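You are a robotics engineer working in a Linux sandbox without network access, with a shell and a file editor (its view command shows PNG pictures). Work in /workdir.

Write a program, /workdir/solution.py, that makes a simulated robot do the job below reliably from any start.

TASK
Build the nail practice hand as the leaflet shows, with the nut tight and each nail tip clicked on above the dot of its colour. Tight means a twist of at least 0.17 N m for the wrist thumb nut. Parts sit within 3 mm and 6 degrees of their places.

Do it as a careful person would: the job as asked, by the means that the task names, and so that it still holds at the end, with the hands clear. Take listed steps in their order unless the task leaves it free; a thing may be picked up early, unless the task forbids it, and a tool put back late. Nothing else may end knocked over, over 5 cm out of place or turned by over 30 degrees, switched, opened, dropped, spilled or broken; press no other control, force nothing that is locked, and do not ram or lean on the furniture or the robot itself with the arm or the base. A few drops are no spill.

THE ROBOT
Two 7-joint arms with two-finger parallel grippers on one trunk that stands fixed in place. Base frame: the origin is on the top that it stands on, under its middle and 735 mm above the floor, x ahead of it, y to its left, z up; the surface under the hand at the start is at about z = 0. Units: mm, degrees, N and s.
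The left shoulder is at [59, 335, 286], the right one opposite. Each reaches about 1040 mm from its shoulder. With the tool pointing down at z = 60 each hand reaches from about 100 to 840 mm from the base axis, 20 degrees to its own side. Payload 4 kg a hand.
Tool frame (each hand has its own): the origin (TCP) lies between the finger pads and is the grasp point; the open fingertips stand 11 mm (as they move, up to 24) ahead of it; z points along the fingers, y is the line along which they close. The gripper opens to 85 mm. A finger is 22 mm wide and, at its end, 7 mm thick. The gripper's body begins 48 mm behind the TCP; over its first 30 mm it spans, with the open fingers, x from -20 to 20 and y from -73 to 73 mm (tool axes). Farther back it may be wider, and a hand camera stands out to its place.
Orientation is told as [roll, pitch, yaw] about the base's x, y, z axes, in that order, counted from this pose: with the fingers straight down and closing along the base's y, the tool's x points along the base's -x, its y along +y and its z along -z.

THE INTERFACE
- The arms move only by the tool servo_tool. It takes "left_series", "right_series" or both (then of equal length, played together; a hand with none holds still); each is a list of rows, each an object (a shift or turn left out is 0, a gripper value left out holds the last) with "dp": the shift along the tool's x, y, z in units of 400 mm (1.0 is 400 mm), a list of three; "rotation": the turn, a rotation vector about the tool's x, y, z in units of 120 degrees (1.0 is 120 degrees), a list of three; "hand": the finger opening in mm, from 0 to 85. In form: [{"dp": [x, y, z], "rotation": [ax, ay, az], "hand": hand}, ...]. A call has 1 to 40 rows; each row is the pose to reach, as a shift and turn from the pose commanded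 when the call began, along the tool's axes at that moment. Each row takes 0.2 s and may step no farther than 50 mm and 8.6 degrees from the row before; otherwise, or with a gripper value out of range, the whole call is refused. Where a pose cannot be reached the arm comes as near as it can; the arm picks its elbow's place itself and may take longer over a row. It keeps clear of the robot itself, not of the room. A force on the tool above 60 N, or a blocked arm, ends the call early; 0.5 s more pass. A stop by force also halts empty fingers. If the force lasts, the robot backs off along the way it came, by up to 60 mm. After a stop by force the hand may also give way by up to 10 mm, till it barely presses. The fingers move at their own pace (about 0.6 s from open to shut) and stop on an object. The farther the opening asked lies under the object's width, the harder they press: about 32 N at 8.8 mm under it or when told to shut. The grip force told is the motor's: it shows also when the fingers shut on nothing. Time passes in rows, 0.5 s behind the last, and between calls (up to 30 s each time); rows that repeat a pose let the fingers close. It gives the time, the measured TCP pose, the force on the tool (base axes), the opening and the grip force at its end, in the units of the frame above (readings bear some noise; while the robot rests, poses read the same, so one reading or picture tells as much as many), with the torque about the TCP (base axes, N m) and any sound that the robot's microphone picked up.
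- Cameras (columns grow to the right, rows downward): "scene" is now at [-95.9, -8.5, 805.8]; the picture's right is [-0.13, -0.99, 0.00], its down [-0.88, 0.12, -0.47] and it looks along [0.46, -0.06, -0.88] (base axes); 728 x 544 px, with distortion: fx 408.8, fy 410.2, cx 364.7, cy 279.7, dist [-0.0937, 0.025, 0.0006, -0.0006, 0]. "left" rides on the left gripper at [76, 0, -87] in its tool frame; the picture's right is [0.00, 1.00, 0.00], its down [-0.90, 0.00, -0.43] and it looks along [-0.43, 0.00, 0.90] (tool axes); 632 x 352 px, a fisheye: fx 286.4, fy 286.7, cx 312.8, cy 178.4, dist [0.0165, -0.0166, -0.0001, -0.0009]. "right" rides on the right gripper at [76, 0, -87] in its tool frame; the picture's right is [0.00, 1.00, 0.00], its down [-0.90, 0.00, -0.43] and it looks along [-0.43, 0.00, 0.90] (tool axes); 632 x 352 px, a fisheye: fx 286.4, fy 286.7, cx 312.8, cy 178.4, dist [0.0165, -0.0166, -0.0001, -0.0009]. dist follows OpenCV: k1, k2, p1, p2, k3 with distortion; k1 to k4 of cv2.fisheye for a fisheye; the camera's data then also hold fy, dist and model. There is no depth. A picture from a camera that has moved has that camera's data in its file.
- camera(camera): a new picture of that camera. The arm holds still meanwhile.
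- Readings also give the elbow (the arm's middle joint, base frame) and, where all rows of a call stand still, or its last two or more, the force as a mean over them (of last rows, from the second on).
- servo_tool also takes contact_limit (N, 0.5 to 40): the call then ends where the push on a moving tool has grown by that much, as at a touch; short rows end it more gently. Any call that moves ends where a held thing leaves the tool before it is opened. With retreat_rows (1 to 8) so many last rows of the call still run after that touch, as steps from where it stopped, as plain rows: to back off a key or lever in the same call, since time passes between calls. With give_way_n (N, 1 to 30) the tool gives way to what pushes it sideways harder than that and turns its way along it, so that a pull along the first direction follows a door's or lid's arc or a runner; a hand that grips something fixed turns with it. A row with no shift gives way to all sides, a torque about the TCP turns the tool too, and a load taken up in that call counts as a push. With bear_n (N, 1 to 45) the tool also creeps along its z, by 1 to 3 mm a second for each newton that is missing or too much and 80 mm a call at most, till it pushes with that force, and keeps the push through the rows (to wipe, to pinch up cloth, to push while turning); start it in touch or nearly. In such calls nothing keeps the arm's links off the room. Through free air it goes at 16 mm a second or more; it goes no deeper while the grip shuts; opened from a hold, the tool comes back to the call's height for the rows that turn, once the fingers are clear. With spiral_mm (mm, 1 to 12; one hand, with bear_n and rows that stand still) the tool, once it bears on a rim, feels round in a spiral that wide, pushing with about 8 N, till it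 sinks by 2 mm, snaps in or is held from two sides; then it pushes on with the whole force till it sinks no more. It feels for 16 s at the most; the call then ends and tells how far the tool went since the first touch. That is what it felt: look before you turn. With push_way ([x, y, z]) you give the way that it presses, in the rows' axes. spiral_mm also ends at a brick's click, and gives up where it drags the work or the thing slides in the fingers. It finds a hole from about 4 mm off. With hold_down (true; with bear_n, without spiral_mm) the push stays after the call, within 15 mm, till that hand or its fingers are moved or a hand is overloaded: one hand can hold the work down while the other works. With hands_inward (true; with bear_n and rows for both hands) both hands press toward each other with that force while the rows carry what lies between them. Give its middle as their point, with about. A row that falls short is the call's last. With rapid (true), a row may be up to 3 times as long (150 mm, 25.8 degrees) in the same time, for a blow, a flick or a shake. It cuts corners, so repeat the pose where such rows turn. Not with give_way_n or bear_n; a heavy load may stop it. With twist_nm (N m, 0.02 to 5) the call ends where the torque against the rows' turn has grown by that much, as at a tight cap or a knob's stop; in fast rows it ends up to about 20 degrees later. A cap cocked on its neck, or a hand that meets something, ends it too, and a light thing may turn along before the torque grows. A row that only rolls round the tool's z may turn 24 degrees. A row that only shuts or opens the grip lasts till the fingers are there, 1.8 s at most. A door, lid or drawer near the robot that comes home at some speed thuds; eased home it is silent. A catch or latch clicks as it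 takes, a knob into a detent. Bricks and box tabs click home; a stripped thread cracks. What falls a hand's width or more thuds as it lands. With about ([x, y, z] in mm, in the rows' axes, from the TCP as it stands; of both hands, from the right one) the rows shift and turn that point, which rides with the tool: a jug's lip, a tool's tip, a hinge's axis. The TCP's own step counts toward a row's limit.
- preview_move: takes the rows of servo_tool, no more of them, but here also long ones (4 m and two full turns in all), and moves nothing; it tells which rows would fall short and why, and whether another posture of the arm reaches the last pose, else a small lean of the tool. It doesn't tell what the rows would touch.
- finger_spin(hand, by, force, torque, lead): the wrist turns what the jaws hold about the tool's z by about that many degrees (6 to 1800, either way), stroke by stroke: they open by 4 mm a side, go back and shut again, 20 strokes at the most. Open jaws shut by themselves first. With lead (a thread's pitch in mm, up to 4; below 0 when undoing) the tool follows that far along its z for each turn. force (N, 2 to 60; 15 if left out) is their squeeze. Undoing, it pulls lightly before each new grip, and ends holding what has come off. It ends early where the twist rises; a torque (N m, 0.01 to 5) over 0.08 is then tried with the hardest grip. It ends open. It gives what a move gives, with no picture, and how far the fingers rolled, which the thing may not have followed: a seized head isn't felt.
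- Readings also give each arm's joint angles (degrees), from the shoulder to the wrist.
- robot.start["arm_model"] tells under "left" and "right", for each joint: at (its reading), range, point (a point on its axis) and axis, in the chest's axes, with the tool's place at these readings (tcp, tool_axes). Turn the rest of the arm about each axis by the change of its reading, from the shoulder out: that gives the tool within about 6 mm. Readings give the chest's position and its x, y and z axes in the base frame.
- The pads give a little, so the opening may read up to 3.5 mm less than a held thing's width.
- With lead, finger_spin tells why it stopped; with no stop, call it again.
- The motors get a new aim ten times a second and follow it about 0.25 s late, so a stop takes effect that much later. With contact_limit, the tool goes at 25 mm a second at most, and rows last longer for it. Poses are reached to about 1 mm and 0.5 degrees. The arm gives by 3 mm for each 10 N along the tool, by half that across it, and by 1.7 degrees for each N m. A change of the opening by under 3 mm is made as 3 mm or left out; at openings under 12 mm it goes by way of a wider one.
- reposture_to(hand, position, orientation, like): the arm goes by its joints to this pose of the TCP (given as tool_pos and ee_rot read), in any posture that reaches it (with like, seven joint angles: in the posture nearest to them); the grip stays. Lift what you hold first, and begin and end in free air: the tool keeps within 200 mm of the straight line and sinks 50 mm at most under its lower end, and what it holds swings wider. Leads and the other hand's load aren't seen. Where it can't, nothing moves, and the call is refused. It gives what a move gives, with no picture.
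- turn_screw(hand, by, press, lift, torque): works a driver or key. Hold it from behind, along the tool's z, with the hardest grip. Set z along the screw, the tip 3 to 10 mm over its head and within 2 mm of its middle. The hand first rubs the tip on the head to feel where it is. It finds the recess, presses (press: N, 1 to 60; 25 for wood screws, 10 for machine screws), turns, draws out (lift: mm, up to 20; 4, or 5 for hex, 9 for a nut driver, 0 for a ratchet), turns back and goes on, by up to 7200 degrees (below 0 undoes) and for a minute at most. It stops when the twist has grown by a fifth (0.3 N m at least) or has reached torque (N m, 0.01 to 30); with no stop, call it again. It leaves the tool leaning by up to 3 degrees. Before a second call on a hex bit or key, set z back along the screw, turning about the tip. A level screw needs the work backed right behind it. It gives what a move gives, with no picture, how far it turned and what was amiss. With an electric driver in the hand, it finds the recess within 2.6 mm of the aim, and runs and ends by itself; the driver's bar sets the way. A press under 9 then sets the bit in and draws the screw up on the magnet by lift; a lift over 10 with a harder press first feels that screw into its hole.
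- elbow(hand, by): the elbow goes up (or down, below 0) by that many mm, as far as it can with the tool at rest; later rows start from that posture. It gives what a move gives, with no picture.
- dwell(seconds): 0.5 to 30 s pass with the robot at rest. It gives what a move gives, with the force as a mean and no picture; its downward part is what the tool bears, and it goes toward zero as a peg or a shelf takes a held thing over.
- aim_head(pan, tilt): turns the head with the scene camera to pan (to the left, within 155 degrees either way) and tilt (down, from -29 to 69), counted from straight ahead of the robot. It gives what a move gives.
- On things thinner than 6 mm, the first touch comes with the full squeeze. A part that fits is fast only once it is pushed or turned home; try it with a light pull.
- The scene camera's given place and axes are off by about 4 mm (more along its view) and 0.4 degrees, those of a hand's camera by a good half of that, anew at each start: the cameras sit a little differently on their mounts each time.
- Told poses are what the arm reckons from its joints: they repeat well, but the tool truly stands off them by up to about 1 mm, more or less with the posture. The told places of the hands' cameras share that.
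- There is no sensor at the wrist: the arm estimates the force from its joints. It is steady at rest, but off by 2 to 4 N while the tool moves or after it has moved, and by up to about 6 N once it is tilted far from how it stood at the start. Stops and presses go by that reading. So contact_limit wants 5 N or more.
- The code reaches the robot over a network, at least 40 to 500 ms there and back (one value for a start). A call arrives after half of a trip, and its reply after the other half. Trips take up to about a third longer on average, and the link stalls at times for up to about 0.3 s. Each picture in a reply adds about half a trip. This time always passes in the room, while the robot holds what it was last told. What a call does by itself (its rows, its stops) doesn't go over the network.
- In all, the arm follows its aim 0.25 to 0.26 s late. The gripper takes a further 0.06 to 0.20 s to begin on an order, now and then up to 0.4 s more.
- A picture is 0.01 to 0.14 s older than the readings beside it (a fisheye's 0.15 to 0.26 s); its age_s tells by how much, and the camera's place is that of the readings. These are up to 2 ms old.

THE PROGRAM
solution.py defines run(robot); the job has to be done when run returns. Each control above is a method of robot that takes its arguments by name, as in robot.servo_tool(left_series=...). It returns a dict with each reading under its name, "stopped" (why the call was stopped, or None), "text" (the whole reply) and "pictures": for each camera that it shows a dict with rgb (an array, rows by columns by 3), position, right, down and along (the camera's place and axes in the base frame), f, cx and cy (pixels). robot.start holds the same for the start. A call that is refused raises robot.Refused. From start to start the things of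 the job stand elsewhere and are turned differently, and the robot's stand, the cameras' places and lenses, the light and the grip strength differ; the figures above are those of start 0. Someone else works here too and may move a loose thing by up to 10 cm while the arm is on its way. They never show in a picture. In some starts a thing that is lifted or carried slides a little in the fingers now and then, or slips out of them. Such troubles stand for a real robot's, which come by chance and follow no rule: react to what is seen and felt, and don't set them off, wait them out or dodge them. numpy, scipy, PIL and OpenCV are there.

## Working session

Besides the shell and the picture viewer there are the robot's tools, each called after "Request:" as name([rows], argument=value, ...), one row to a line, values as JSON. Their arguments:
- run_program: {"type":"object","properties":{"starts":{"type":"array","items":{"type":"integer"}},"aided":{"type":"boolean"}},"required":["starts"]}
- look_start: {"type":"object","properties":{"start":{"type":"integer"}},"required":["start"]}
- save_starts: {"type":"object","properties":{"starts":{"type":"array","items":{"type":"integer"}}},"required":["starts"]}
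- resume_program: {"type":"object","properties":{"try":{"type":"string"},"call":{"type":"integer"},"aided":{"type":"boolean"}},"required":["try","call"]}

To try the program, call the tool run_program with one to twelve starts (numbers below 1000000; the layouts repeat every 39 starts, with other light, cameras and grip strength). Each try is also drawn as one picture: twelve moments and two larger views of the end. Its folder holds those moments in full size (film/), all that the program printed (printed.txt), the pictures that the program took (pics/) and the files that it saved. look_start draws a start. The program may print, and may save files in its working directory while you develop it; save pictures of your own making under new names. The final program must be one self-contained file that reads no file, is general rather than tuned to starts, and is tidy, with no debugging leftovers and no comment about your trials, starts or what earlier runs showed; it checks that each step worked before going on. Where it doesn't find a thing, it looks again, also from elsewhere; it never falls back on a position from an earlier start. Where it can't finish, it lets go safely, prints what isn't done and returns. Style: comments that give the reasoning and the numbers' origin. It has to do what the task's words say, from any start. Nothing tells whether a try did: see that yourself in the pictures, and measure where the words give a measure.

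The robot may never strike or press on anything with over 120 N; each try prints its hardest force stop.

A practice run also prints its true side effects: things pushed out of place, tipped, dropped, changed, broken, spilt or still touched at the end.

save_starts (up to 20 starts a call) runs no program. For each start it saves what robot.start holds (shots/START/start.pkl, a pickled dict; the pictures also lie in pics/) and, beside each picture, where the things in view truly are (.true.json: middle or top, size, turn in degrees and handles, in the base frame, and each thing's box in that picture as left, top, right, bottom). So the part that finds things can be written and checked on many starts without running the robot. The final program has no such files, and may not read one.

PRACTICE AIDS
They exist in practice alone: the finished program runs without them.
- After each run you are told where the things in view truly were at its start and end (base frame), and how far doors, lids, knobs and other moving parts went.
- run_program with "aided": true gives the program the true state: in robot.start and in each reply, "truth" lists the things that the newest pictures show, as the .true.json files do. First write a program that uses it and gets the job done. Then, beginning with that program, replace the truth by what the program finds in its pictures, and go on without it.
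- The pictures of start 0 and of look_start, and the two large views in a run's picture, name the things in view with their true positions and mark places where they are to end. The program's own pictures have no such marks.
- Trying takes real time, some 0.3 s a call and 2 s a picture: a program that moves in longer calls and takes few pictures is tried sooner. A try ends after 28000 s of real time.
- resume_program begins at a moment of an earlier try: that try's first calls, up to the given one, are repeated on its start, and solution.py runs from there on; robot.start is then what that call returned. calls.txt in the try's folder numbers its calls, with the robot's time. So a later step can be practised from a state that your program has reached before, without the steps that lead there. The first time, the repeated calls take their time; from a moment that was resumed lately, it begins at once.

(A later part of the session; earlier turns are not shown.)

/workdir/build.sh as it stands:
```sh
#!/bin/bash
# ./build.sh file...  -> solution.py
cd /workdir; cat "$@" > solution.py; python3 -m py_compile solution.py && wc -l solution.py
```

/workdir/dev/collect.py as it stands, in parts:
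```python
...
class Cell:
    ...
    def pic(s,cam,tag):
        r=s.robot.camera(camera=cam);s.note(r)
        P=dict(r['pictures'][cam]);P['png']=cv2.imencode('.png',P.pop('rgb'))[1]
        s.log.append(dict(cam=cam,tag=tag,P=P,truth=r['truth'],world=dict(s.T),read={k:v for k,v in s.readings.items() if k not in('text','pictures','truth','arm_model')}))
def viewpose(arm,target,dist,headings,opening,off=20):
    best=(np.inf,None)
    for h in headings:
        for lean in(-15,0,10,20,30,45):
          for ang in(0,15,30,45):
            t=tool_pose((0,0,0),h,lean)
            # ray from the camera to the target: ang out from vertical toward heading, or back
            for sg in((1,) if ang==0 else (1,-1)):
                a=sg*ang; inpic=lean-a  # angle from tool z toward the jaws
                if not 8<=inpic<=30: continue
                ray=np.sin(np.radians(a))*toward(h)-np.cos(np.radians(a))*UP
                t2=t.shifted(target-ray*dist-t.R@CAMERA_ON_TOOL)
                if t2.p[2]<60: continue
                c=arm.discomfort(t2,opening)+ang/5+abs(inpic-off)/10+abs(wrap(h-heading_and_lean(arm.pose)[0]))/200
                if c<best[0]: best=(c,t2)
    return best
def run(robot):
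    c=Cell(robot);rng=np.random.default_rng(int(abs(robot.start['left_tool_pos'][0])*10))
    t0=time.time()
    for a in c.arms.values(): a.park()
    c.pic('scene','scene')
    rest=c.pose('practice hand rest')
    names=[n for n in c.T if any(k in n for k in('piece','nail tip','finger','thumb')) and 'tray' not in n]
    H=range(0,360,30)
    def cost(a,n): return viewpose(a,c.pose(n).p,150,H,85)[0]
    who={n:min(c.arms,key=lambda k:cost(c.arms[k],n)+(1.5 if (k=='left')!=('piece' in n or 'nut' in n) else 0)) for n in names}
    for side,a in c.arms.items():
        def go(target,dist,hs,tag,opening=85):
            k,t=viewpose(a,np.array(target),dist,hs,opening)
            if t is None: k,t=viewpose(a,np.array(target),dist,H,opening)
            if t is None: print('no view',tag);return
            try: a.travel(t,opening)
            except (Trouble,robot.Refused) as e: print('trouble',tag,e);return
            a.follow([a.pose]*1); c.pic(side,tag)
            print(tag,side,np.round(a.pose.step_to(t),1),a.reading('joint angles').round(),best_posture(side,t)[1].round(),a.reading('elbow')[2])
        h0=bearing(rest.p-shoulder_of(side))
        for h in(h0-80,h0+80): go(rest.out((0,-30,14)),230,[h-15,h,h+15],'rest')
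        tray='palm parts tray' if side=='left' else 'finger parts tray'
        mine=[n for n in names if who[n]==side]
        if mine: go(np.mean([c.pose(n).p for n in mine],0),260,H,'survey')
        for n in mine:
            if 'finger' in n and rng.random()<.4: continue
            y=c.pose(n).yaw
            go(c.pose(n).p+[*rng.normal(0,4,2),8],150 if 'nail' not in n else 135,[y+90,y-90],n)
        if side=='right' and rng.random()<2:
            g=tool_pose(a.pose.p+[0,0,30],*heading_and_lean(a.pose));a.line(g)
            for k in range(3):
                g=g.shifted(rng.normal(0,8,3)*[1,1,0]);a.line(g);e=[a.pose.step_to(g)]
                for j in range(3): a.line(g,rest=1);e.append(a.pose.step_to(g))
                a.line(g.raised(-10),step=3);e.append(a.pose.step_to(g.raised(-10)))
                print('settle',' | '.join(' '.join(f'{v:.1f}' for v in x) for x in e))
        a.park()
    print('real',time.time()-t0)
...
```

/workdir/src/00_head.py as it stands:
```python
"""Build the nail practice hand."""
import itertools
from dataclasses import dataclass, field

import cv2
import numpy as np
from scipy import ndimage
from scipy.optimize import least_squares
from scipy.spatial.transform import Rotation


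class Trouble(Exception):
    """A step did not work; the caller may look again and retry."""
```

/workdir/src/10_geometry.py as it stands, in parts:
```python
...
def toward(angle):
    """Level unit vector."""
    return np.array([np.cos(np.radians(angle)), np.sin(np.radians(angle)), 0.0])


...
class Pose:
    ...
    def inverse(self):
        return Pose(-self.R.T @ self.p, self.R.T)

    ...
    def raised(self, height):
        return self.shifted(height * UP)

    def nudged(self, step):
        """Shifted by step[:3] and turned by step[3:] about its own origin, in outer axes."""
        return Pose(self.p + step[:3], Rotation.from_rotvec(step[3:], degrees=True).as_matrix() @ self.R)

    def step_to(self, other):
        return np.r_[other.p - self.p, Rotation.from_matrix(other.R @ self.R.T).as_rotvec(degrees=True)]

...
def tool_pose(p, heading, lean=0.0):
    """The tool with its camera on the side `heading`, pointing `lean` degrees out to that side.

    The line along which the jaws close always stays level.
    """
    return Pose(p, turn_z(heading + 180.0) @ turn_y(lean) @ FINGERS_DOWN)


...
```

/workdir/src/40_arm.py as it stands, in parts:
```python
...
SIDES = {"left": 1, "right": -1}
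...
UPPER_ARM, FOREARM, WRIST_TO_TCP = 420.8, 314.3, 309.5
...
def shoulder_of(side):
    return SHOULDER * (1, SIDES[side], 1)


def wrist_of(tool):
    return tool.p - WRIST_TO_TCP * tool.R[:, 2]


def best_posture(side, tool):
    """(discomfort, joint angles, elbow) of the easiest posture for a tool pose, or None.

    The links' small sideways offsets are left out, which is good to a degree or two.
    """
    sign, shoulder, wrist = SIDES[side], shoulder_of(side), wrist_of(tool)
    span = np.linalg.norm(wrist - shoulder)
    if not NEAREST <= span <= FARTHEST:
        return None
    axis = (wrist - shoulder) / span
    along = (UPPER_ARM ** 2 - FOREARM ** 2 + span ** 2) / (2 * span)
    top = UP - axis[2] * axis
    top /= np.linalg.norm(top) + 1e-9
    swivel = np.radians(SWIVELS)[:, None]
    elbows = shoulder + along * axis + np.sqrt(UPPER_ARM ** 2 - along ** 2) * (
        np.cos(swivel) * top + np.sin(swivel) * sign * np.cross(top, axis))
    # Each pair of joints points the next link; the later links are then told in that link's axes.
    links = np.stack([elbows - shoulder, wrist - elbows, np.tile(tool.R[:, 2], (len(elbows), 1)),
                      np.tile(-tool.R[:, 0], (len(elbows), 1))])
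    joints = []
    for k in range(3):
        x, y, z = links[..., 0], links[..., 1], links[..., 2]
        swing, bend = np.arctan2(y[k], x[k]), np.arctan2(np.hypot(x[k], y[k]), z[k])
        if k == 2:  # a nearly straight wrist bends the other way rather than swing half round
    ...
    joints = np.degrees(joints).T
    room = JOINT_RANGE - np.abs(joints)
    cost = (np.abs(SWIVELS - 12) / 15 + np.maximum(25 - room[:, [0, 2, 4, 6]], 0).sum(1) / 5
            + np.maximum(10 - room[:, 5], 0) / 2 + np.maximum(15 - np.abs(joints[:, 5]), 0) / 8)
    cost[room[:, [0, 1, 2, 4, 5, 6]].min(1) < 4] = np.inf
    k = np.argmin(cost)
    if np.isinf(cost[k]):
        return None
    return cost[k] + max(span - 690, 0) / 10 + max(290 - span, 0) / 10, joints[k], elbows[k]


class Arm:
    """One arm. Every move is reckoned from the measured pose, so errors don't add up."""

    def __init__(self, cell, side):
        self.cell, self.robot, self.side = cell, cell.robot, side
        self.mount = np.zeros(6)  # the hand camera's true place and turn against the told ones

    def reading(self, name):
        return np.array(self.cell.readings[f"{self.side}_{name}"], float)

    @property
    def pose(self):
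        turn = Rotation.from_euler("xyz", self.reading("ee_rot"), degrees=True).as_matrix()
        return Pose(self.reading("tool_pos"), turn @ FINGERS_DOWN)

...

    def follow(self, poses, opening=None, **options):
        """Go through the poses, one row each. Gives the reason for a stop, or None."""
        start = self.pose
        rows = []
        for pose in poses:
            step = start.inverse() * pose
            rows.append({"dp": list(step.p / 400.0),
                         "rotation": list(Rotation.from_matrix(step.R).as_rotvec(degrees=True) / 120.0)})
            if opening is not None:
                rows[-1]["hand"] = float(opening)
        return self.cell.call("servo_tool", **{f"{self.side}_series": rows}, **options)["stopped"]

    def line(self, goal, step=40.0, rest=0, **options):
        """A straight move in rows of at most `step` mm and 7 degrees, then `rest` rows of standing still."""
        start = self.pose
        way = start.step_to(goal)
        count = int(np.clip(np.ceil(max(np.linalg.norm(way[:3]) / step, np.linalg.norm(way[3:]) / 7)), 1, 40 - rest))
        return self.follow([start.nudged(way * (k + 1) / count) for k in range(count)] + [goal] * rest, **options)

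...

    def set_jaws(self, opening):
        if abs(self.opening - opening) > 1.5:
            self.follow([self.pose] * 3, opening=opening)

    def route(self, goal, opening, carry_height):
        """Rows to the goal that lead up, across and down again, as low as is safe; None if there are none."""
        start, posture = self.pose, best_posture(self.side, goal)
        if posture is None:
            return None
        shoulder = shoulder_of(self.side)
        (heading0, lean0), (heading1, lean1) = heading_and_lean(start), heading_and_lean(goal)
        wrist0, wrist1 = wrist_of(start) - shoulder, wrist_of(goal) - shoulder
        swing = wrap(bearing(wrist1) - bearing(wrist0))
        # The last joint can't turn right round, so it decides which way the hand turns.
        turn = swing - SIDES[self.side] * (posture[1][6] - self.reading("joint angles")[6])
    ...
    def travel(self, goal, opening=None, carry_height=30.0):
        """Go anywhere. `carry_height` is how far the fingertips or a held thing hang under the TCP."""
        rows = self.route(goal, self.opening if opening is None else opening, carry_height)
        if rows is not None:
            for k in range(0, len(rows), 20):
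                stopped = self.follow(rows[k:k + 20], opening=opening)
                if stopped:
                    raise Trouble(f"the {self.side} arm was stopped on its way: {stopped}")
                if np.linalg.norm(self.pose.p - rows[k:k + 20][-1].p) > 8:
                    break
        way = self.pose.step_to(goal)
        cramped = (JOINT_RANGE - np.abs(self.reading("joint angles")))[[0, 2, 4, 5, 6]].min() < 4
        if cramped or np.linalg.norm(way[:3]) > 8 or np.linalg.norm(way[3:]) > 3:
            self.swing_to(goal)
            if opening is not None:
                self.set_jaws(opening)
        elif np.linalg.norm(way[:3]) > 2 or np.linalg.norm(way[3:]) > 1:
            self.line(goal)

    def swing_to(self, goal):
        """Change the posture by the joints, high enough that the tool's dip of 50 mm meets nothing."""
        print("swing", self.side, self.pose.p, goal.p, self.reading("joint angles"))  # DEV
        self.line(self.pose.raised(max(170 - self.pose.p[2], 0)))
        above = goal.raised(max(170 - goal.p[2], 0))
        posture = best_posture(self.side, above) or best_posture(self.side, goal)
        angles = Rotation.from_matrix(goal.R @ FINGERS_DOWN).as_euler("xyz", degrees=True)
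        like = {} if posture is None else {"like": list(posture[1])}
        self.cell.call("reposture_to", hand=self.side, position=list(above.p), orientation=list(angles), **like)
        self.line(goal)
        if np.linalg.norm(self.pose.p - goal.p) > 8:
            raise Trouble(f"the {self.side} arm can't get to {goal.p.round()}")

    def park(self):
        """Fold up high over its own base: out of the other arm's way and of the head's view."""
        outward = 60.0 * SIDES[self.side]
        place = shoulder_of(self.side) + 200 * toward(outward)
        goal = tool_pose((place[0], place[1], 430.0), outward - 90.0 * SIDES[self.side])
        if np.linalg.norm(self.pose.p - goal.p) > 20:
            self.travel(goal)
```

View /workdir/runs/008_start0/film.png

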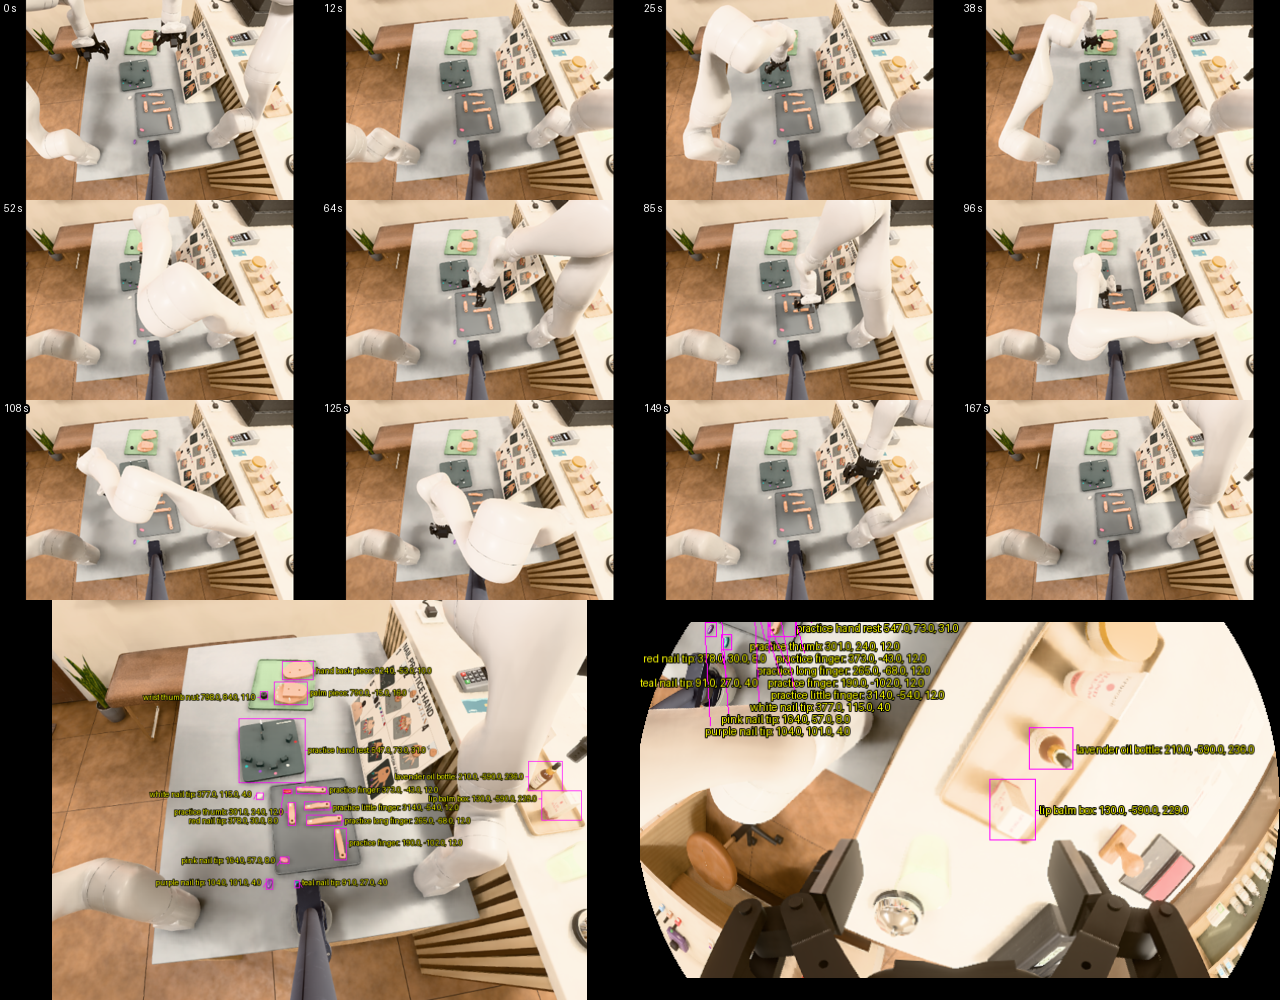

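```bash
cd /workdir && python3 - <<'E'
import pickle
L=pickle.load(open('runs/008_start1/log.pkl','rb'))
for t in L[4]['truth'][:3]: print(t)
print(L[4]['read']); print({k:v for k,v in L[4]['P'].items() if k!='png'})
E
cat > dev/m5.py <<'E'
import pickle,time
class Cell:
    def __init__(s,robot):
        s.robot=robot;s.readings=robot.start
        s.arms={k:Arm(s,k) for k in SIDES}
    def call(s,name,**kw):
        r=getattr(s.robot,name)(**kw)
        if 'left_tool_pos' in r: s.readings=r
        return r
def run(robot):
    c=Cell(robot);a=c.arms['left']
    a.line(tool_pose((450,50,120),180))
    aim=[a.pose]
    def go(*poses,**o):
        rows=[]
        for p in poses:
            st=aim[0].inverse()*p
            rows.append({"dp":list(st.p/400),"rotation":list(Rotation.from_matrix(st.R).as_rotvec(degrees=True)/120)})
        c.call('servo_tool',left_series=rows,**o);aim[0]=poses[-1]
        return aim[0].step_to(a.pose)
    f=lambda x:' '.join(f'{v:5.1f}' for v in x)
    g=aim[0]
    for ax,d in((0,.25),(1,.25),(2,-.25),(5,.15)):
        print('axis',ax)
        for k in range(10):
            s=np.zeros(6);s[ax]=d;e=go(aim[0].nudged(s));print(f(e),'|',f(g.step_to(a.pose)),'|',f(a.reading('joint angles')))
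    print('repeat');g=aim[0]
    for k in range(5):
        go(g.raised(20));e=go(g.raised(10),g);e2=go(g,g,g);print(f(e),'|',f(e2))
    print('repeat slow')
    for k in range(5):
        go(g.raised(20));e=go(*[g.raised(h) for h in(10,6,4,2,1,0)]);print(f(e))
    print('descent')
    for j in range(2):
        go(g.raised(20))
        for k in range(10): print(f(go(g.raised(18-2*k))))
    print('limit')
    for k in range(4):
        go(g.raised(20));e=go(*[g.raised(h) for h in(10,6,4,2,1,0)],contact_limit=10);print(f(e))
    print('dwell');c.call('dwell',seconds=3);print(f(g.step_to(a.pose)))
    print('turn')
    a.line(tool_pose(g.p,90));a.line(tool_pose(g.p,0));print(a.reading('joint angles'),a.reading('elbow'))
    g=a.pose
    r=c.call('elbow',hand='left',by=200);print(r['text']);print(f(g.step_to(a.pose)))
    r=c.call('elbow',hand='left',by=-50);print(a.reading('joint angles'),a.reading('elbow'),r['t']);print(f(g.step_to(a.pose)))
E
./build.sh src/00_head.py src/10_geometry.py src/40_arm.py dev/m5.py
```

```text
{'name': 'practice hand rest', 'centre': [335.0, 223.0, 31.0], 'size': [196.0, 232.0, 62.0], 'yaw': -87.0, 'tilt': 0, 'foot_top_z': [0.0, 62.0]}
{'name': 'palm piece', 'centre': [419.0, 439.0, 16.0], 'size': [99.0, 118.0, 24.0], 'yaw': -93.0, 'tilt': 0, 'foot_top_z': [4.0, 28.0]}
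{'name': 'practice thumb', 'centre': [402.0, -134.0, 12.0], 'size': [22.0, 71.0, 16.0], 'yaw': -90.0, 'tilt': 0, 'foot_top_z': [4.0, 20.0]}
{'stopped': None, 't': 34.9, 'left_tool_pos': [358.7, 443.4, 63.1], 'left_ee_rot': [0.2, 9.9, 177.0], 'left_contact_force': [1.2, 0.2, 1.0], 'left_mean force': [1.2, 0.21, 0.91], 'left_ft_torque': [0.05, -0.09, -0.23], 'left_opening': 85.2, 'left_gripper_force': 0.1, 'left_joint angles': [-19.7, 24.8, 7.8, 137.7, -42.6, 12.3, 71.0], 'left_elbow': [225.1, 394.9, 667.1], 'right_tool_pos': [160.3, -503.2, 429.7], 'right_ee_rot': [-0.1, -0.3, -149.9], 'right_contact_force': [-0.8, 0.9, 0.7], 'right_mean force': [-0.74, 0.92, 0.82], 'right_ft_torque': [-0.03, -0.07, -0.06], 'right_opening': 85.2, 'right_gripper_force': 0.1, 'right_joint angles': [-77.4, -15.4, -11.2, 96.2, -2.6, 98.9, 96.3], 'right_elbow': [30.2, -221.0, 691.2], "left joints allow a turn about the tool's z of": [220.0, -280.0], 'chest position': [-0.0, -0.2, 285.8], 'chest axes': [[1.0, 0.0, 0.0], [0.0, 1.0, 0.0], [0.0, 0.0, 1.0]], 'head pan, tilt': [10.2, 64.1]}
{'position': array([417.9, 440.5, 162. ]), 'right': array([-0.0537, -0.9986,  0.0035]), 'down': array([-0.9618,  0.0527,  0.2688]), 'along': array([-0.2686,  0.011 , -0.9632]), 'f': 286.4, 'cx': 312.8, 'cy': 178.4, 'fy': 286.7, 'dist': array([ 0.0165, -0.0166, -0.0001, -0.0009]), 'model': 'fisheye', 'age_s': 0.195}
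384 solution.py
```

Request:
run_program(starts=[1], aided=true)

```text
start 1: the program ran to its end; ended at 107 s after 101 calls; force stops 0; side effects: none; picture: runs/009_start1/film.png
truly, at the start (base frame, mm): practice hand rest middle [335.0, 223.0, 31.0], turned -87.0 degrees; palm piece middle [419.0, 439.0, 16.0], turned -93.0 degrees; practice thumb middle [402.0, -134.0, 12.0], turned -90.0 degrees; practice finger middle [411.0, 13.0, 12.0], turned -90.0 degrees; practice long finger middle [418.0, -85.0, 12.0], turned -90.0 degrees; practice finger middle [390.0, -197.0, 12.0], turned -72.0 degrees; practice little finger middle [404.0, -36.0, 12.0], turned -90.0 degrees; hand back piece middle [425.0, 569.0, 10.0], turned -93.0 degrees; red nail tip middle [294.0, -15.0, 8.0], turned 106.0 degrees; white nail tip middle [247.0, -231.0, 4.0], turned 59.0 degrees; pink nail tip middle [281.0, -85.0, 8.0], turned -10.0 degrees; purple nail tip middle [232.0, 34.0, 4.0], turned 27.0 degrees; teal nail tip middle [310.0, -258.0, 4.0], turned 178.0 degrees; wrist thumb nut middle [318.0, 626.0, 11.0], turned 116.0 degrees; practice hand leaflet middle [652.0, 290.0, 133.0], turned -91.0 degrees; finger parts tray middle [385.0, -85.0, 5.0], turned -90.0 degrees
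truly, at the end (base frame, mm): practice hand rest middle [335.0, 223.0, 31.0], turned -87.0 degrees; palm piece middle [419.0, 439.0, 16.0], turned -93.0 degrees; practice thumb middle [402.0, -134.0, 12.0], turned -90.0 degrees; practice finger middle [411.0, 13.0, 12.0], turned -90.0 degrees; practice long finger middle [418.0, -85.0, 12.0], turned -90.0 degrees; practice finger middle [390.0, -197.0, 12.0], turned -72.0 degrees; practice little finger middle [404.0, -36.0, 12.0], turned -90.0 degrees; hand back piece middle [425.0, 569.0, 10.0], turned -93.0 degrees; red nail tip middle [294.0, -15.0, 8.0], turned 106.0 degrees; white nail tip middle [247.0, -231.0, 4.0], turned 59.0 degrees; pink nail tip middle [281.0, -85.0, 8.0], turned -10.0 degrees; purple nail tip middle [232.0, 34.0, 4.0], turned 27.0 degrees; teal nail tip middle [310.0, -258.0, 4.0], turned 178.0 degrees; wrist thumb nut middle [318.0, 626.0, 11.0], turned 116.0 degrees; finger parts tray middle [385.0, -85.0, 5.0], turned -90.0 degrees; practice hand leaflet middle [652.0, 290.0, 133.0], turned -91.0 degrees
53.4 122.3
repeat
 -0.3  -0.4   0.4  -0.0   0.0  -0.0 |   0.0  -0.1   0.5  -0.1  -0.1   0.0
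 -0.7  -0.2   0.3  -0.0   0.0  -0.0 |  -0.5  -0.2   0.8  -0.1  -0.1   0.0
 -0.8  -0.5   0.5  -0.0   0.0  -0.0 |  -0.7  -0.6   1.0  -0.1  -0.1   0.0
 -0.1   0.1   0.7  -0.0   0.0  -0.0 |  -0.2   0.1   0.7  -0.1  -0.1   0.0
 -0.1  -0.3   0.5   0.0  -0.1  -0.0 |  -0.3  -0.4   0.7  -0.1  -0.1   0.0
repeat slow
 -0.2   0.1   0.4   0.0  -0.1  -0.0
  0.0  -0.4   0.1   0.0  -0.1  -0.0
 -0.3   0.1   0.1   0.0  -0.1  -0.0
 -0.3   0.0   0.5   0.0  -0.1  -0.0
 -0.3  -0.3   0.3  -0.0   0.0  -0.0
descent
 -0.2  -0.3   0.8  -0.1  -0.1   0.0
 -0.5  -0.4   0.8  -0.1  -0.1   0.0
 -0.3  -0.4   0.6  -0.1  -0.1   0.0
 -0.2  -0.4   0.4   0.0  -0.1  -0.0
  0.0  -0.5   0.5  -0.1  -0.1   0.0
  0.0  -0.6   0.8  -0.1  -0.1   0.0
 -0.3  -0.3   0.9  -0.1  -0.1   0.0
  0.1   0.1   0.5  -0.1  -0.1   0.0
  0.1  -0.3   0.1  -0.1  -0.1   0.0
 -0.1  -0.1   0.9  -0.1  -0.1   0.0
 -0.4  -0.3   0.2  -0.1  -0.1   0.0
 -0.3  -0.2   0.4  -0.1  -0.1   0.0
 -0.7  -0.1   0.3  -0.1  -0.1   0.0
 -0.2  -0.3   0.3  -0.1  -0.1   0.0
 -0.3  -0.4   0.8  -0.1  -0.1   0.0
 -0.4  -0.4   0.6  -0.1  -0.1   0.0
 -0.2  -0.4   0.6  -0.1  -0.1   0.0
 -0.3  -0.3   0.4  -0.1  -0.1   0.0
 -0.4  -0.1   0.4   0.0  -0.1  -0.0
 -0.3  -0.4   0.1  -0.0   0.0  -0.0
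limit
  0.1  -0.3   0.5  -0.1  -0.1   0.0
  0.1  -0.3   0.3   0.0  -0.1  -0.0
 -0.6  -0.4   0.8  -0.1  -0.1   0.0
 -0.4  -0.3   0.5  -0.1  -0.1   0.0
dwell
 -0.2  -0.4   0.7  -0.1  -0.1   0.0
turn
[   1.1   89.6 -113.8   94.    87.7  113.7  175.5] [481.1 336.9 295.2]
t: 105.9
left_tool_pos: [452.0, 52.7, 117.5]
left_ee_rot: [0.0, 0.0, -91.1]
left_contact_force: [0.2, 0.0, -0.3]
left_ft_torque: [0.04, -0.36, 0.01]
left_opening: 85.2
left_gripper_force: 0.0
left_joint angles: [1.0, 89.6, -113.8, 94.0, 87.7, 113.7, 175.5]
left_elbow: [481.1, 336.9, 295.2]
left hand out of reach, approached as far as the arm can: row 1
right_tool_pos: [479.8, -253.7, 263.9]
right_ee_rot: [0.0, 0.1, 0.1]
right_contact_force: [0.0, -0.4, -0.1]
right_ft_torque: [0.05, 0.01, 0.01]
right_opening: 85.2
right_gripper_force: 0.1
right_joint angles: [-25.4, 27.4, -53.6, 91.0, 22.7, 73.3, 148.3]
right_elbow: [227.0, -418.0, 662.2]
chest position: [-0.0, -0.2, 285.8]
chest axes: [[1.0, 0.0, 0.0], [0.0, 1.0, 0.0], [0.0, 0.0, 1.0]]
head pan, tilt: [10.2, 64.1]
  0.2   0.1   0.3  -0.0  -0.1   0.0
[   2.    91.5 -116.5   94.1   89.6  116.5  175.3] [480.9 330.  281. ] 107.0
  0.0   0.0   0.1   0.0   0.0   0.0
```

```bash
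cd /workdir && head -c 6000 runs/009_start1/printed.txt
```

```text
axis 0
 -0.2   0.5   0.5  -0.1  -0.1   0.0 |   0.0   0.5   0.5  -0.1  -0.1   0.0 |  15.3  39.2 -32.4  94.5  24.8  53.7 123.3
  0.5   0.6   0.5  -0.1  -0.1   0.0 |   1.0   0.6   0.5  -0.1  -0.1   0.0 |  15.3  39.2 -32.4  94.3  24.9  53.8 123.4
  0.2   0.6   0.5  -0.1  -0.1   0.0 |   0.9   0.6   0.5  -0.1  -0.1   0.0 |  15.3  39.2 -32.4  94.3  24.9  53.8 123.4
 -0.1   0.6   0.5  -0.1  -0.1   0.0 |   0.9   0.6   0.5  -0.1  -0.1   0.0 |  15.3  39.2 -32.4  94.3  24.9  53.8 123.4
 -0.3   0.6   0.5  -0.1  -0.1   0.0 |   0.9   0.6   0.5  -0.1  -0.1   0.0 |  15.3  39.2 -32.4  94.3  24.9  53.8 123.4
 -0.6   0.6   0.5  -0.1  -0.1   0.0 |   0.9   0.6   0.5  -0.1  -0.1   0.0 |  15.3  39.2 -32.4  94.3  24.9  53.8 123.4
  0.4   0.7   0.5  -0.1  -0.1   0.0 |   2.1   0.7   0.5  -0.1  -0.1   0.0 |  15.2  39.3 -32.4  94.2  24.9  53.9 123.5
  0.0   0.6   0.4  -0.1  -0.1   0.0 |   2.0   0.6   0.4  -0.1  -0.1   0.0 |  15.2  39.3 -32.4  94.2  24.9  53.9 123.5
 -0.2   0.6   0.5  -0.1  -0.1   0.0 |   2.0   0.6   0.5  -0.1  -0.1   0.0 |  15.2  39.3 -32.4  94.2  24.9  53.9 123.5
 -0.5   0.6   0.5  -0.1  -0.1   0.0 |   2.0   0.6   0.5  -0.1  -0.1   0.0 |  15.2  39.3 -32.4  94.2  24.9  53.9 123.5
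axis 1
 -0.5   0.4   0.5  -0.1  -0.1   0.0 |   2.0   0.6   0.5  -0.1  -0.1   0.0 |  15.2  39.3 -32.4  94.2  24.9  53.9 123.5
 -0.5   0.1   0.5  -0.1  -0.1   0.0 |   2.0   0.6   0.5  -0.1  -0.1   0.0 |  15.2  39.3 -32.4  94.2  24.9  53.9 123.5
 -0.5  -0.1   0.5  -0.1  -0.1   0.0 |   2.0   0.6   0.5  -0.1  -0.1   0.0 |  15.2  39.3 -32.4  94.2  24.9  53.9 123.5
 -0.5  -0.4   0.5  -0.1  -0.1   0.0 |   2.0   0.6   0.5  -0.1  -0.1   0.0 |  15.2  39.3 -32.4  94.2  24.9  53.9 123.5
 -0.5  -0.6   0.5  -0.1  -0.1   0.0 |   2.0   0.6   0.5  -0.1  -0.1   0.0 |  15.2  39.3 -32.4  94.2  24.9  53.9 123.5
 -0.7   0.2   0.4  -0.1  -0.1   0.0 |   1.8   1.7   0.4  -0.1  -0.1   0.0 |  15.1  39.2 -32.4  94.4  24.9  53.8 123.6
 -0.6  -0.1   0.5  -0.1  -0.1   0.0 |   1.9   1.6   0.5  -0.1  -0.1   0.0 |  15.1  39.2 -32.4  94.3  24.9  53.8 123.6
 -0.6  -0.4   0.4  -0.1  -0.1   0.0 |   1.9   1.6   0.4  -0.1  -0.1   0.0 |  15.1  39.3 -32.4  94.3  24.9  53.8 123.6
 -0.6  -0.6   0.4  -0.1  -0.1   0.0 |   1.9   1.6   0.4  -0.1  -0.1   0.0 |  15.1  39.3 -32.4  94.3  24.9  53.8 123.6
 -0.3  -0.4   0.5  -0.1  -0.1   0.0 |   2.2   2.1   0.5  -0.1  -0.1   0.0 |  15.0  39.3 -32.4  94.3  24.9  53.8 123.6
axis 2
 -0.3  -0.5   0.6  -0.1  -0.1   0.0 |   2.2   2.0   0.4  -0.1  -0.1   0.0 |  15.0  39.3 -32.4  94.3  24.9  53.8 123.6
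 -0.3  -0.5  -0.1  -0.1  -0.1   0.0 |   2.2   2.0  -0.6  -0.1  -0.1   0.0 |  15.1  39.4 -32.4  94.4  24.9  53.7 123.6
 -0.2  -0.6   0.3  -0.1  -0.1   0.0 |   2.3   1.9  -0.4  -0.1  -0.1   0.0 |  15.1  39.3 -32.4  94.4  24.9  53.7 123.6
 -0.2  -0.6   0.6  -0.1  -0.1   0.0 |   2.3   1.9  -0.4  -0.1  -0.1   0.0 |  15.1  39.3 -32.4  94.4  24.9  53.7 123.6
 -0.2  -0.6   0.8  -0.1  -0.1   0.0 |   2.3   1.9  -0.4  -0.1  -0.1   0.0 |  15.1  39.3 -32.4  94.4  24.9  53.7 123.6
 -0.2  -0.6   1.1  -0.1  -0.1   0.0 |   2.3   1.9  -0.4  -0.1  -0.1   0.0 |  15.1  39.3 -32.4  94.4  24.9  53.7 123.6
 -0.4  -0.5  -0.2  -0.1  -0.1   0.0 |   2.1   2.0  -1.9  -0.1  -0.1   0.0 |  15.1  39.4 -32.3  94.5  25.0  53.5 123.5
 -0.3  -0.6   0.3  -0.1  -0.1   0.0 |   2.2   1.9  -1.7  -0.1  -0.1   0.0 |  15.1  39.4 -32.3  94.5  25.0  53.5 123.5
 -0.3  -0.6   0.5  -0.1  -0.1   0.0 |   2.2   1.9  -1.7  -0.1  -0.1   0.0 |  15.1  39.4 -32.3  94.5  25.0  53.5 123.5
 -0.3  -0.6   0.8  -0.1  -0.1   0.0 |   2.2   1.9  -1.7  -0.1  -0.1   0.0 |  15.1  39.4 -32.3  94.5  25.0  53.5 123.5
axis 5
 -0.3  -0.6   0.7  -0.1  -0.1   0.4 |   2.2   1.9  -1.8  -0.1  -0.1   0.5 |  15.2  39.4 -32.2  94.5  24.9  53.5 123.1
 -0.3  -0.6   0.8  -0.1  -0.1   0.2 |   2.2   1.9  -1.7  -0.1  -0.1   0.5 |  15.2  39.4 -32.2  94.5  24.9  53.5 123.1
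 -0.3  -0.6   0.7  -0.1  -0.1   0.1 |   2.2   1.9  -1.8  -0.1  -0.1   0.5 |  15.2  39.4 -32.2  94.5  24.9  53.5 123.1
 -0.3  -0.6   0.7  -0.1  -0.1  -0.1 |   2.2   1.9  -1.8  -0.1  -0.1   0.5 |  15.2  39.4 -32.2  94.5  24.9  53.5 123.1
 -0.3  -0.6   0.7  -0.1  -0.1   0.3 |   2.2   1.9  -1.8  -0.1  -0.1   1.0 |  15.3  39.4 -32.1  94.5  24.8  53.4 122.7
 -0.3  -0.6   0.8  -0.1  -0.1   0.1 |   2.2   1.9  -1.7  -0.1  -0.1   1.0 |  15.2  39.4 -32.1  94.5  24.8  53.4 122.7
 -0.3  -0.6   0.7  -0.1  -0.1  -0.0 |   2.2   1.9  -1.8  -0.1  -0.1   1.0 |  15.2  39.4 -32.1  94.5  24.8  53.4 122.7
 -0.3  -0.6   0.6  -0.1  -0.1   0.3 |   2.2   1.9  -1.9  -0.1  -0.1   1.5 |  15.3  39.3 -32.0  94.5  24.7  53.4 122.2
 -0.3  -0.6   0.7  -0.1  -0.1   0.2 |   2.2   1.9  -1.8  -0.1  -0.1   1.5 |  15.3  39.3 -32.0  94.5  24.7  53.4 122.3
 -0.3  -0.6   0.7  -0.1  -0.1   0.0 |   2.2   1.9  -1.8  -0.1  -0.1   1.5 |  15.3  39.3 -32.0  94.5  24.7  53.4 122.3
repeat
 -0.3  -0.4   0.4  -0.0   0.0  -0.0 |   0.0  -0.1   0.5  -0.1  -0.1   0.0
 -0.7  -0.2   0.3  -0.0   0.0  -0.0 |  -0.5  -0.2   0.8  -0.1  -0.1   0.0
 -0.8  -0.5   0.5  -0.0   0.0  -0.0 |  -0.7  -0.6   1.0  -0.1  -0.1   0.0
 -0.1   0.1   0.7  -0.0   0.0  -0.0 |  -0.2   0.1   0.7  -0.1  -0.1   0.0
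 -0.1  -0.3   0.5   0.0  -0.1  -0.0 |  -0.3  -0.4   0.7  -0.1  -0.1   0.0
repeat slow
 -0.2   0.1   0.4   0.0  -0.1  -0.0
  0.0  -0.4   0.1   0.0  -0.1  -0.0
 -0.3   0.1   0.1   0.0  -0.1  -0.0
 -0.3   0.0   0.5   0.0  -0.1  -0.0
 -0.3  -0.3   0.3  -0.0   0.0  -0.0
descent
 -0.2  -0.3   0.8  -0.1  -0.1   0.0
 -0.5  -0.4   0.8  -0.1  -0.1   0.0
 -0.3  -0.4   0.6  -0.1  -0.1   0.0
 -0.2  -0.4   0.4   0.0  -0.1  -0.0
  0.0  -0.5   0.5  -0.1  -0.1   0.0
  0.0  -0.6   0.8  -0.1  -0.1   0.0
 -0.3  -0.3   0.9  -0.1  -0.1   0.0
  0.1   0.1   0.5  -0.1  -0.1   0.0
  0.1  -0.3   0.1  -0.1  -0.1   0.0
 -0.1  -0.1   0.9  -0.1  -0.1   0.0
 -0.4  -0.3   0.2  -0.1  -0.1   0.0
 -0.3  -0.2   0.4  -0.1  -0.1   0.0
 -0.7  -0.1   0.3  -0.1  -0.1   0.0
 -0.2  -0.3   0.3  -0.1  -0.1   0.0
 -0.3  -0.4   0.8  -0.1  -0.1   0.0
 -0.4  -0.4   0.6  -0.1  -0.1   0.0
 -0.2  -0.4   0.6  -0.1  -0.1   0.0
 -0.3  -0.3   0.4  -0.1  -0.1   0.0
 -0.4  -0.1   0.4   0.0  -0
```

```bash
cd /workdir
python3 - <<'E'
import re
s=open('src/40_arm.py').read()
s=s.replace('''    axis = (wrist - shoulder) / span
    along = (UPPER_ARM ** 2 - FOREARM ** 2 + span ** 2) / (2 * span)
''','''    axis = (wrist - shoulder) / span
    along = (UPPER_ARM ** 2 - FOREARM ** 2 + span ** 2) / (2 * span)
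    # An upper arm that passes the vertical leaves the shoulder's joints half a turn round.
    outward = np.degrees(np.arccos(axis[2]) - np.arccos(along / UPPER_ARM))
    if outward < 4:
        return None
''')
s=s.replace('''    return cost[k] + max(span - 690, 0) / 10 + max(290 - span, 0) / 10, joints[k], elbows[k]''',
'''    return cost[k] + (max(span - 690, 0) + max(290 - span, 0)) / 10 + max(14 - outward, 0) / 4, joints[k], elbows[k]''')
s=s.replace('''    """One arm. Every move is reckoned from the measured pose, so errors don't add up."""
''','''    """One arm.

    Rows count from the commanded pose, which is never told, and each move ends some 0.25 mm off it
    at random. So `aim` keeps a reckoning of it that leans on the readings only bit by bit.
    """
''')
s=s.replace('''        self.mount = np.zeros(6)''','''        self.aim = self.pose
        self.mount = np.zeros(6)''')
a=s.index('    def follow(');b=s.index('    def set_jaws(')
s=s[:a]+'''    def follow(self, poses, opening=None, pressing=False, **options):
        """Go through the poses, one row each. Gives the reason for a stop, or None."""
        rows = []
        for pose in poses:
            step = self.aim.inverse() * pose
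            rows.append({"dp": list(step.p / 400.0),
                         "rotation": list(Rotation.from_matrix(step.R).as_rotvec(degrees=True) / 120.0)})
            if opening is not None:
                rows[-1]["hand"] = float(opening)
        stopped = self.cell.call("servo_tool", **{f"{self.side}_series": rows}, **options)["stopped"]
        off = poses[-1].step_to(self.pose)
        if stopped or "bear_n" in options or "give_way_n" in options:
            self.aim = self.pose
        elif pressing:  # the arm gives way, so the reading says nothing of the aim
            self.aim = poses[-1]
        else:
            fell_short = np.linalg.norm(off[:3]) > 2.5 or np.linalg.norm(off[3:]) > 1.5
            self.aim = poses[-1].nudged(off if fell_short else 0.35 * off)
        return stopped

    def line(self, goal, step=40.0, rest=0, **options):
        """A straight move in rows of at most `step` mm and 7 degrees, then `rest` rows of standing still."""
        start = self.aim
        way = start.step_to(goal)
        count = int(np.clip(np.ceil(max(np.linalg.norm(way[:3]) / step, np.linalg.norm(way[3:]) / 7)), 1, 40 - rest))
        return self.follow([start.nudged(way * (k + 1) / count) for k in range(count)] + [goal] * rest, **options)

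    def command(self, name, **arguments):
        """Any other control that moves this arm."""
        reply = self.cell.call(name, hand=self.side, **arguments)
        self.aim = self.pose
        return reply

'''+s[b:]
s=s.replace('self.follow([self.pose] * 3, opening=opening)','self.follow([self.aim] * 3, opening=opening, pressing=True)')
s=s.replace('start, posture = self.pose, best_posture','start, posture = self.aim, best_posture')
s=s.replace('self.cell.call("reposture_to", hand=self.side, position','self.command("reposture_to", position')
s=s.replace('''        elif np.linalg.norm(way[:3]) > 2 or np.linalg.norm(way[3:]) > 1:
            self.line(goal)
''','''        elif np.linalg.norm(way[:3]) > 2 or np.linalg.norm(way[3:]) > 1:
            self.line(goal)
        self.right_elbow()

    def right_elbow(self):
        """The elbow drifts round the shoulder-wrist line as the hand turns; bring it back on top."""
        shoulder = shoulder_of(self.side)
        axis = wrist_of(self.pose) - shoulder
        axis /= np.linalg.norm(axis)
        out = self.reading("elbow") - shoulder
        out -= (out @ axis) * axis
        highest = np.linalg.norm(out) * np.hypot(axis[0], axis[1])
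        if out[2] < np.cos(np.radians(50)) * highest:
            goal = self.aim
            print("elbow", self.side, self.reading("joint angles"))  # DEV
            self.command("elbow", by=0.95 * highest - out[2])
            print("  ->", self.reading("joint angles"))  # DEV
            self.line(goal)
''')
a=s.index('    def park(')
s=s[:a]+'''    def park(self):
        """Stand high, out to its own side: clear of the other arm and of the head's view."""
        outward = 30.0 * SIDES[self.side]
        place = shoulder_of(self.side) + 450 * toward(outward)
        goal = tool_pose((place[0], place[1], 430.0), outward - 90.0 * SIDES[self.side])
        if np.linalg.norm(self.pose.p - goal.p) > 20:
            self.travel(goal)
'''
s=s.replace('right_elbow','raise_elbow')
open('src/40_arm.py','w').write(s)
s=open('dev/collect.py').read()
s=s.replace("            if t is None: print('no view',tag);return","            for d in (200,260,330):\n                if t is None: k,t=viewpose(a,np.array(target),d,H,opening)\n            if t is None: print('no view',tag);return")
s=s.replace("for ang in(0,15,30,45):","for ang in(0,15,30,45,55):").replace("for lean in(-15,0,10,20,30,45):","for lean in(-15,0,10,20,30,45,60):")
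s=s.replace("a.follow([a.pose]*1); c.pic(side,tag)","c.pic(side,tag)")
s=s.replace("            print(tag,side,np.round(a.pose.step_to(t),1),a.reading('joint angles').round(),best_posture(side,t)[1].round(),a.reading('elbow')[2])\n","            if np.abs(a.pose.step_to(t)).max()>1.5: print(tag,side,np.round(a.pose.step_to(t),1),a.reading('joint angles').round())\n")
a=s.index("        if side=='right' and rng.random()<2:");b=s.index("        a.park()\n    print('real'")
s=s[:a]+s[b:]
s=s.replace("def cost(a,n): return viewpose(a,c.pose(n).p,150,H,85)[0]","def cost(a,n): return min(viewpose(a,c.pose(n).p,150,H,85)[0],20+viewpose(a,c.pose(n).p,260,H,85)[0])")
open('dev/collect.py','w').write(s)
E
./build.sh src/00_head.py src/10_geometry.py src/40_arm.py dev/collect.py
```

```text
449 solution.py
```

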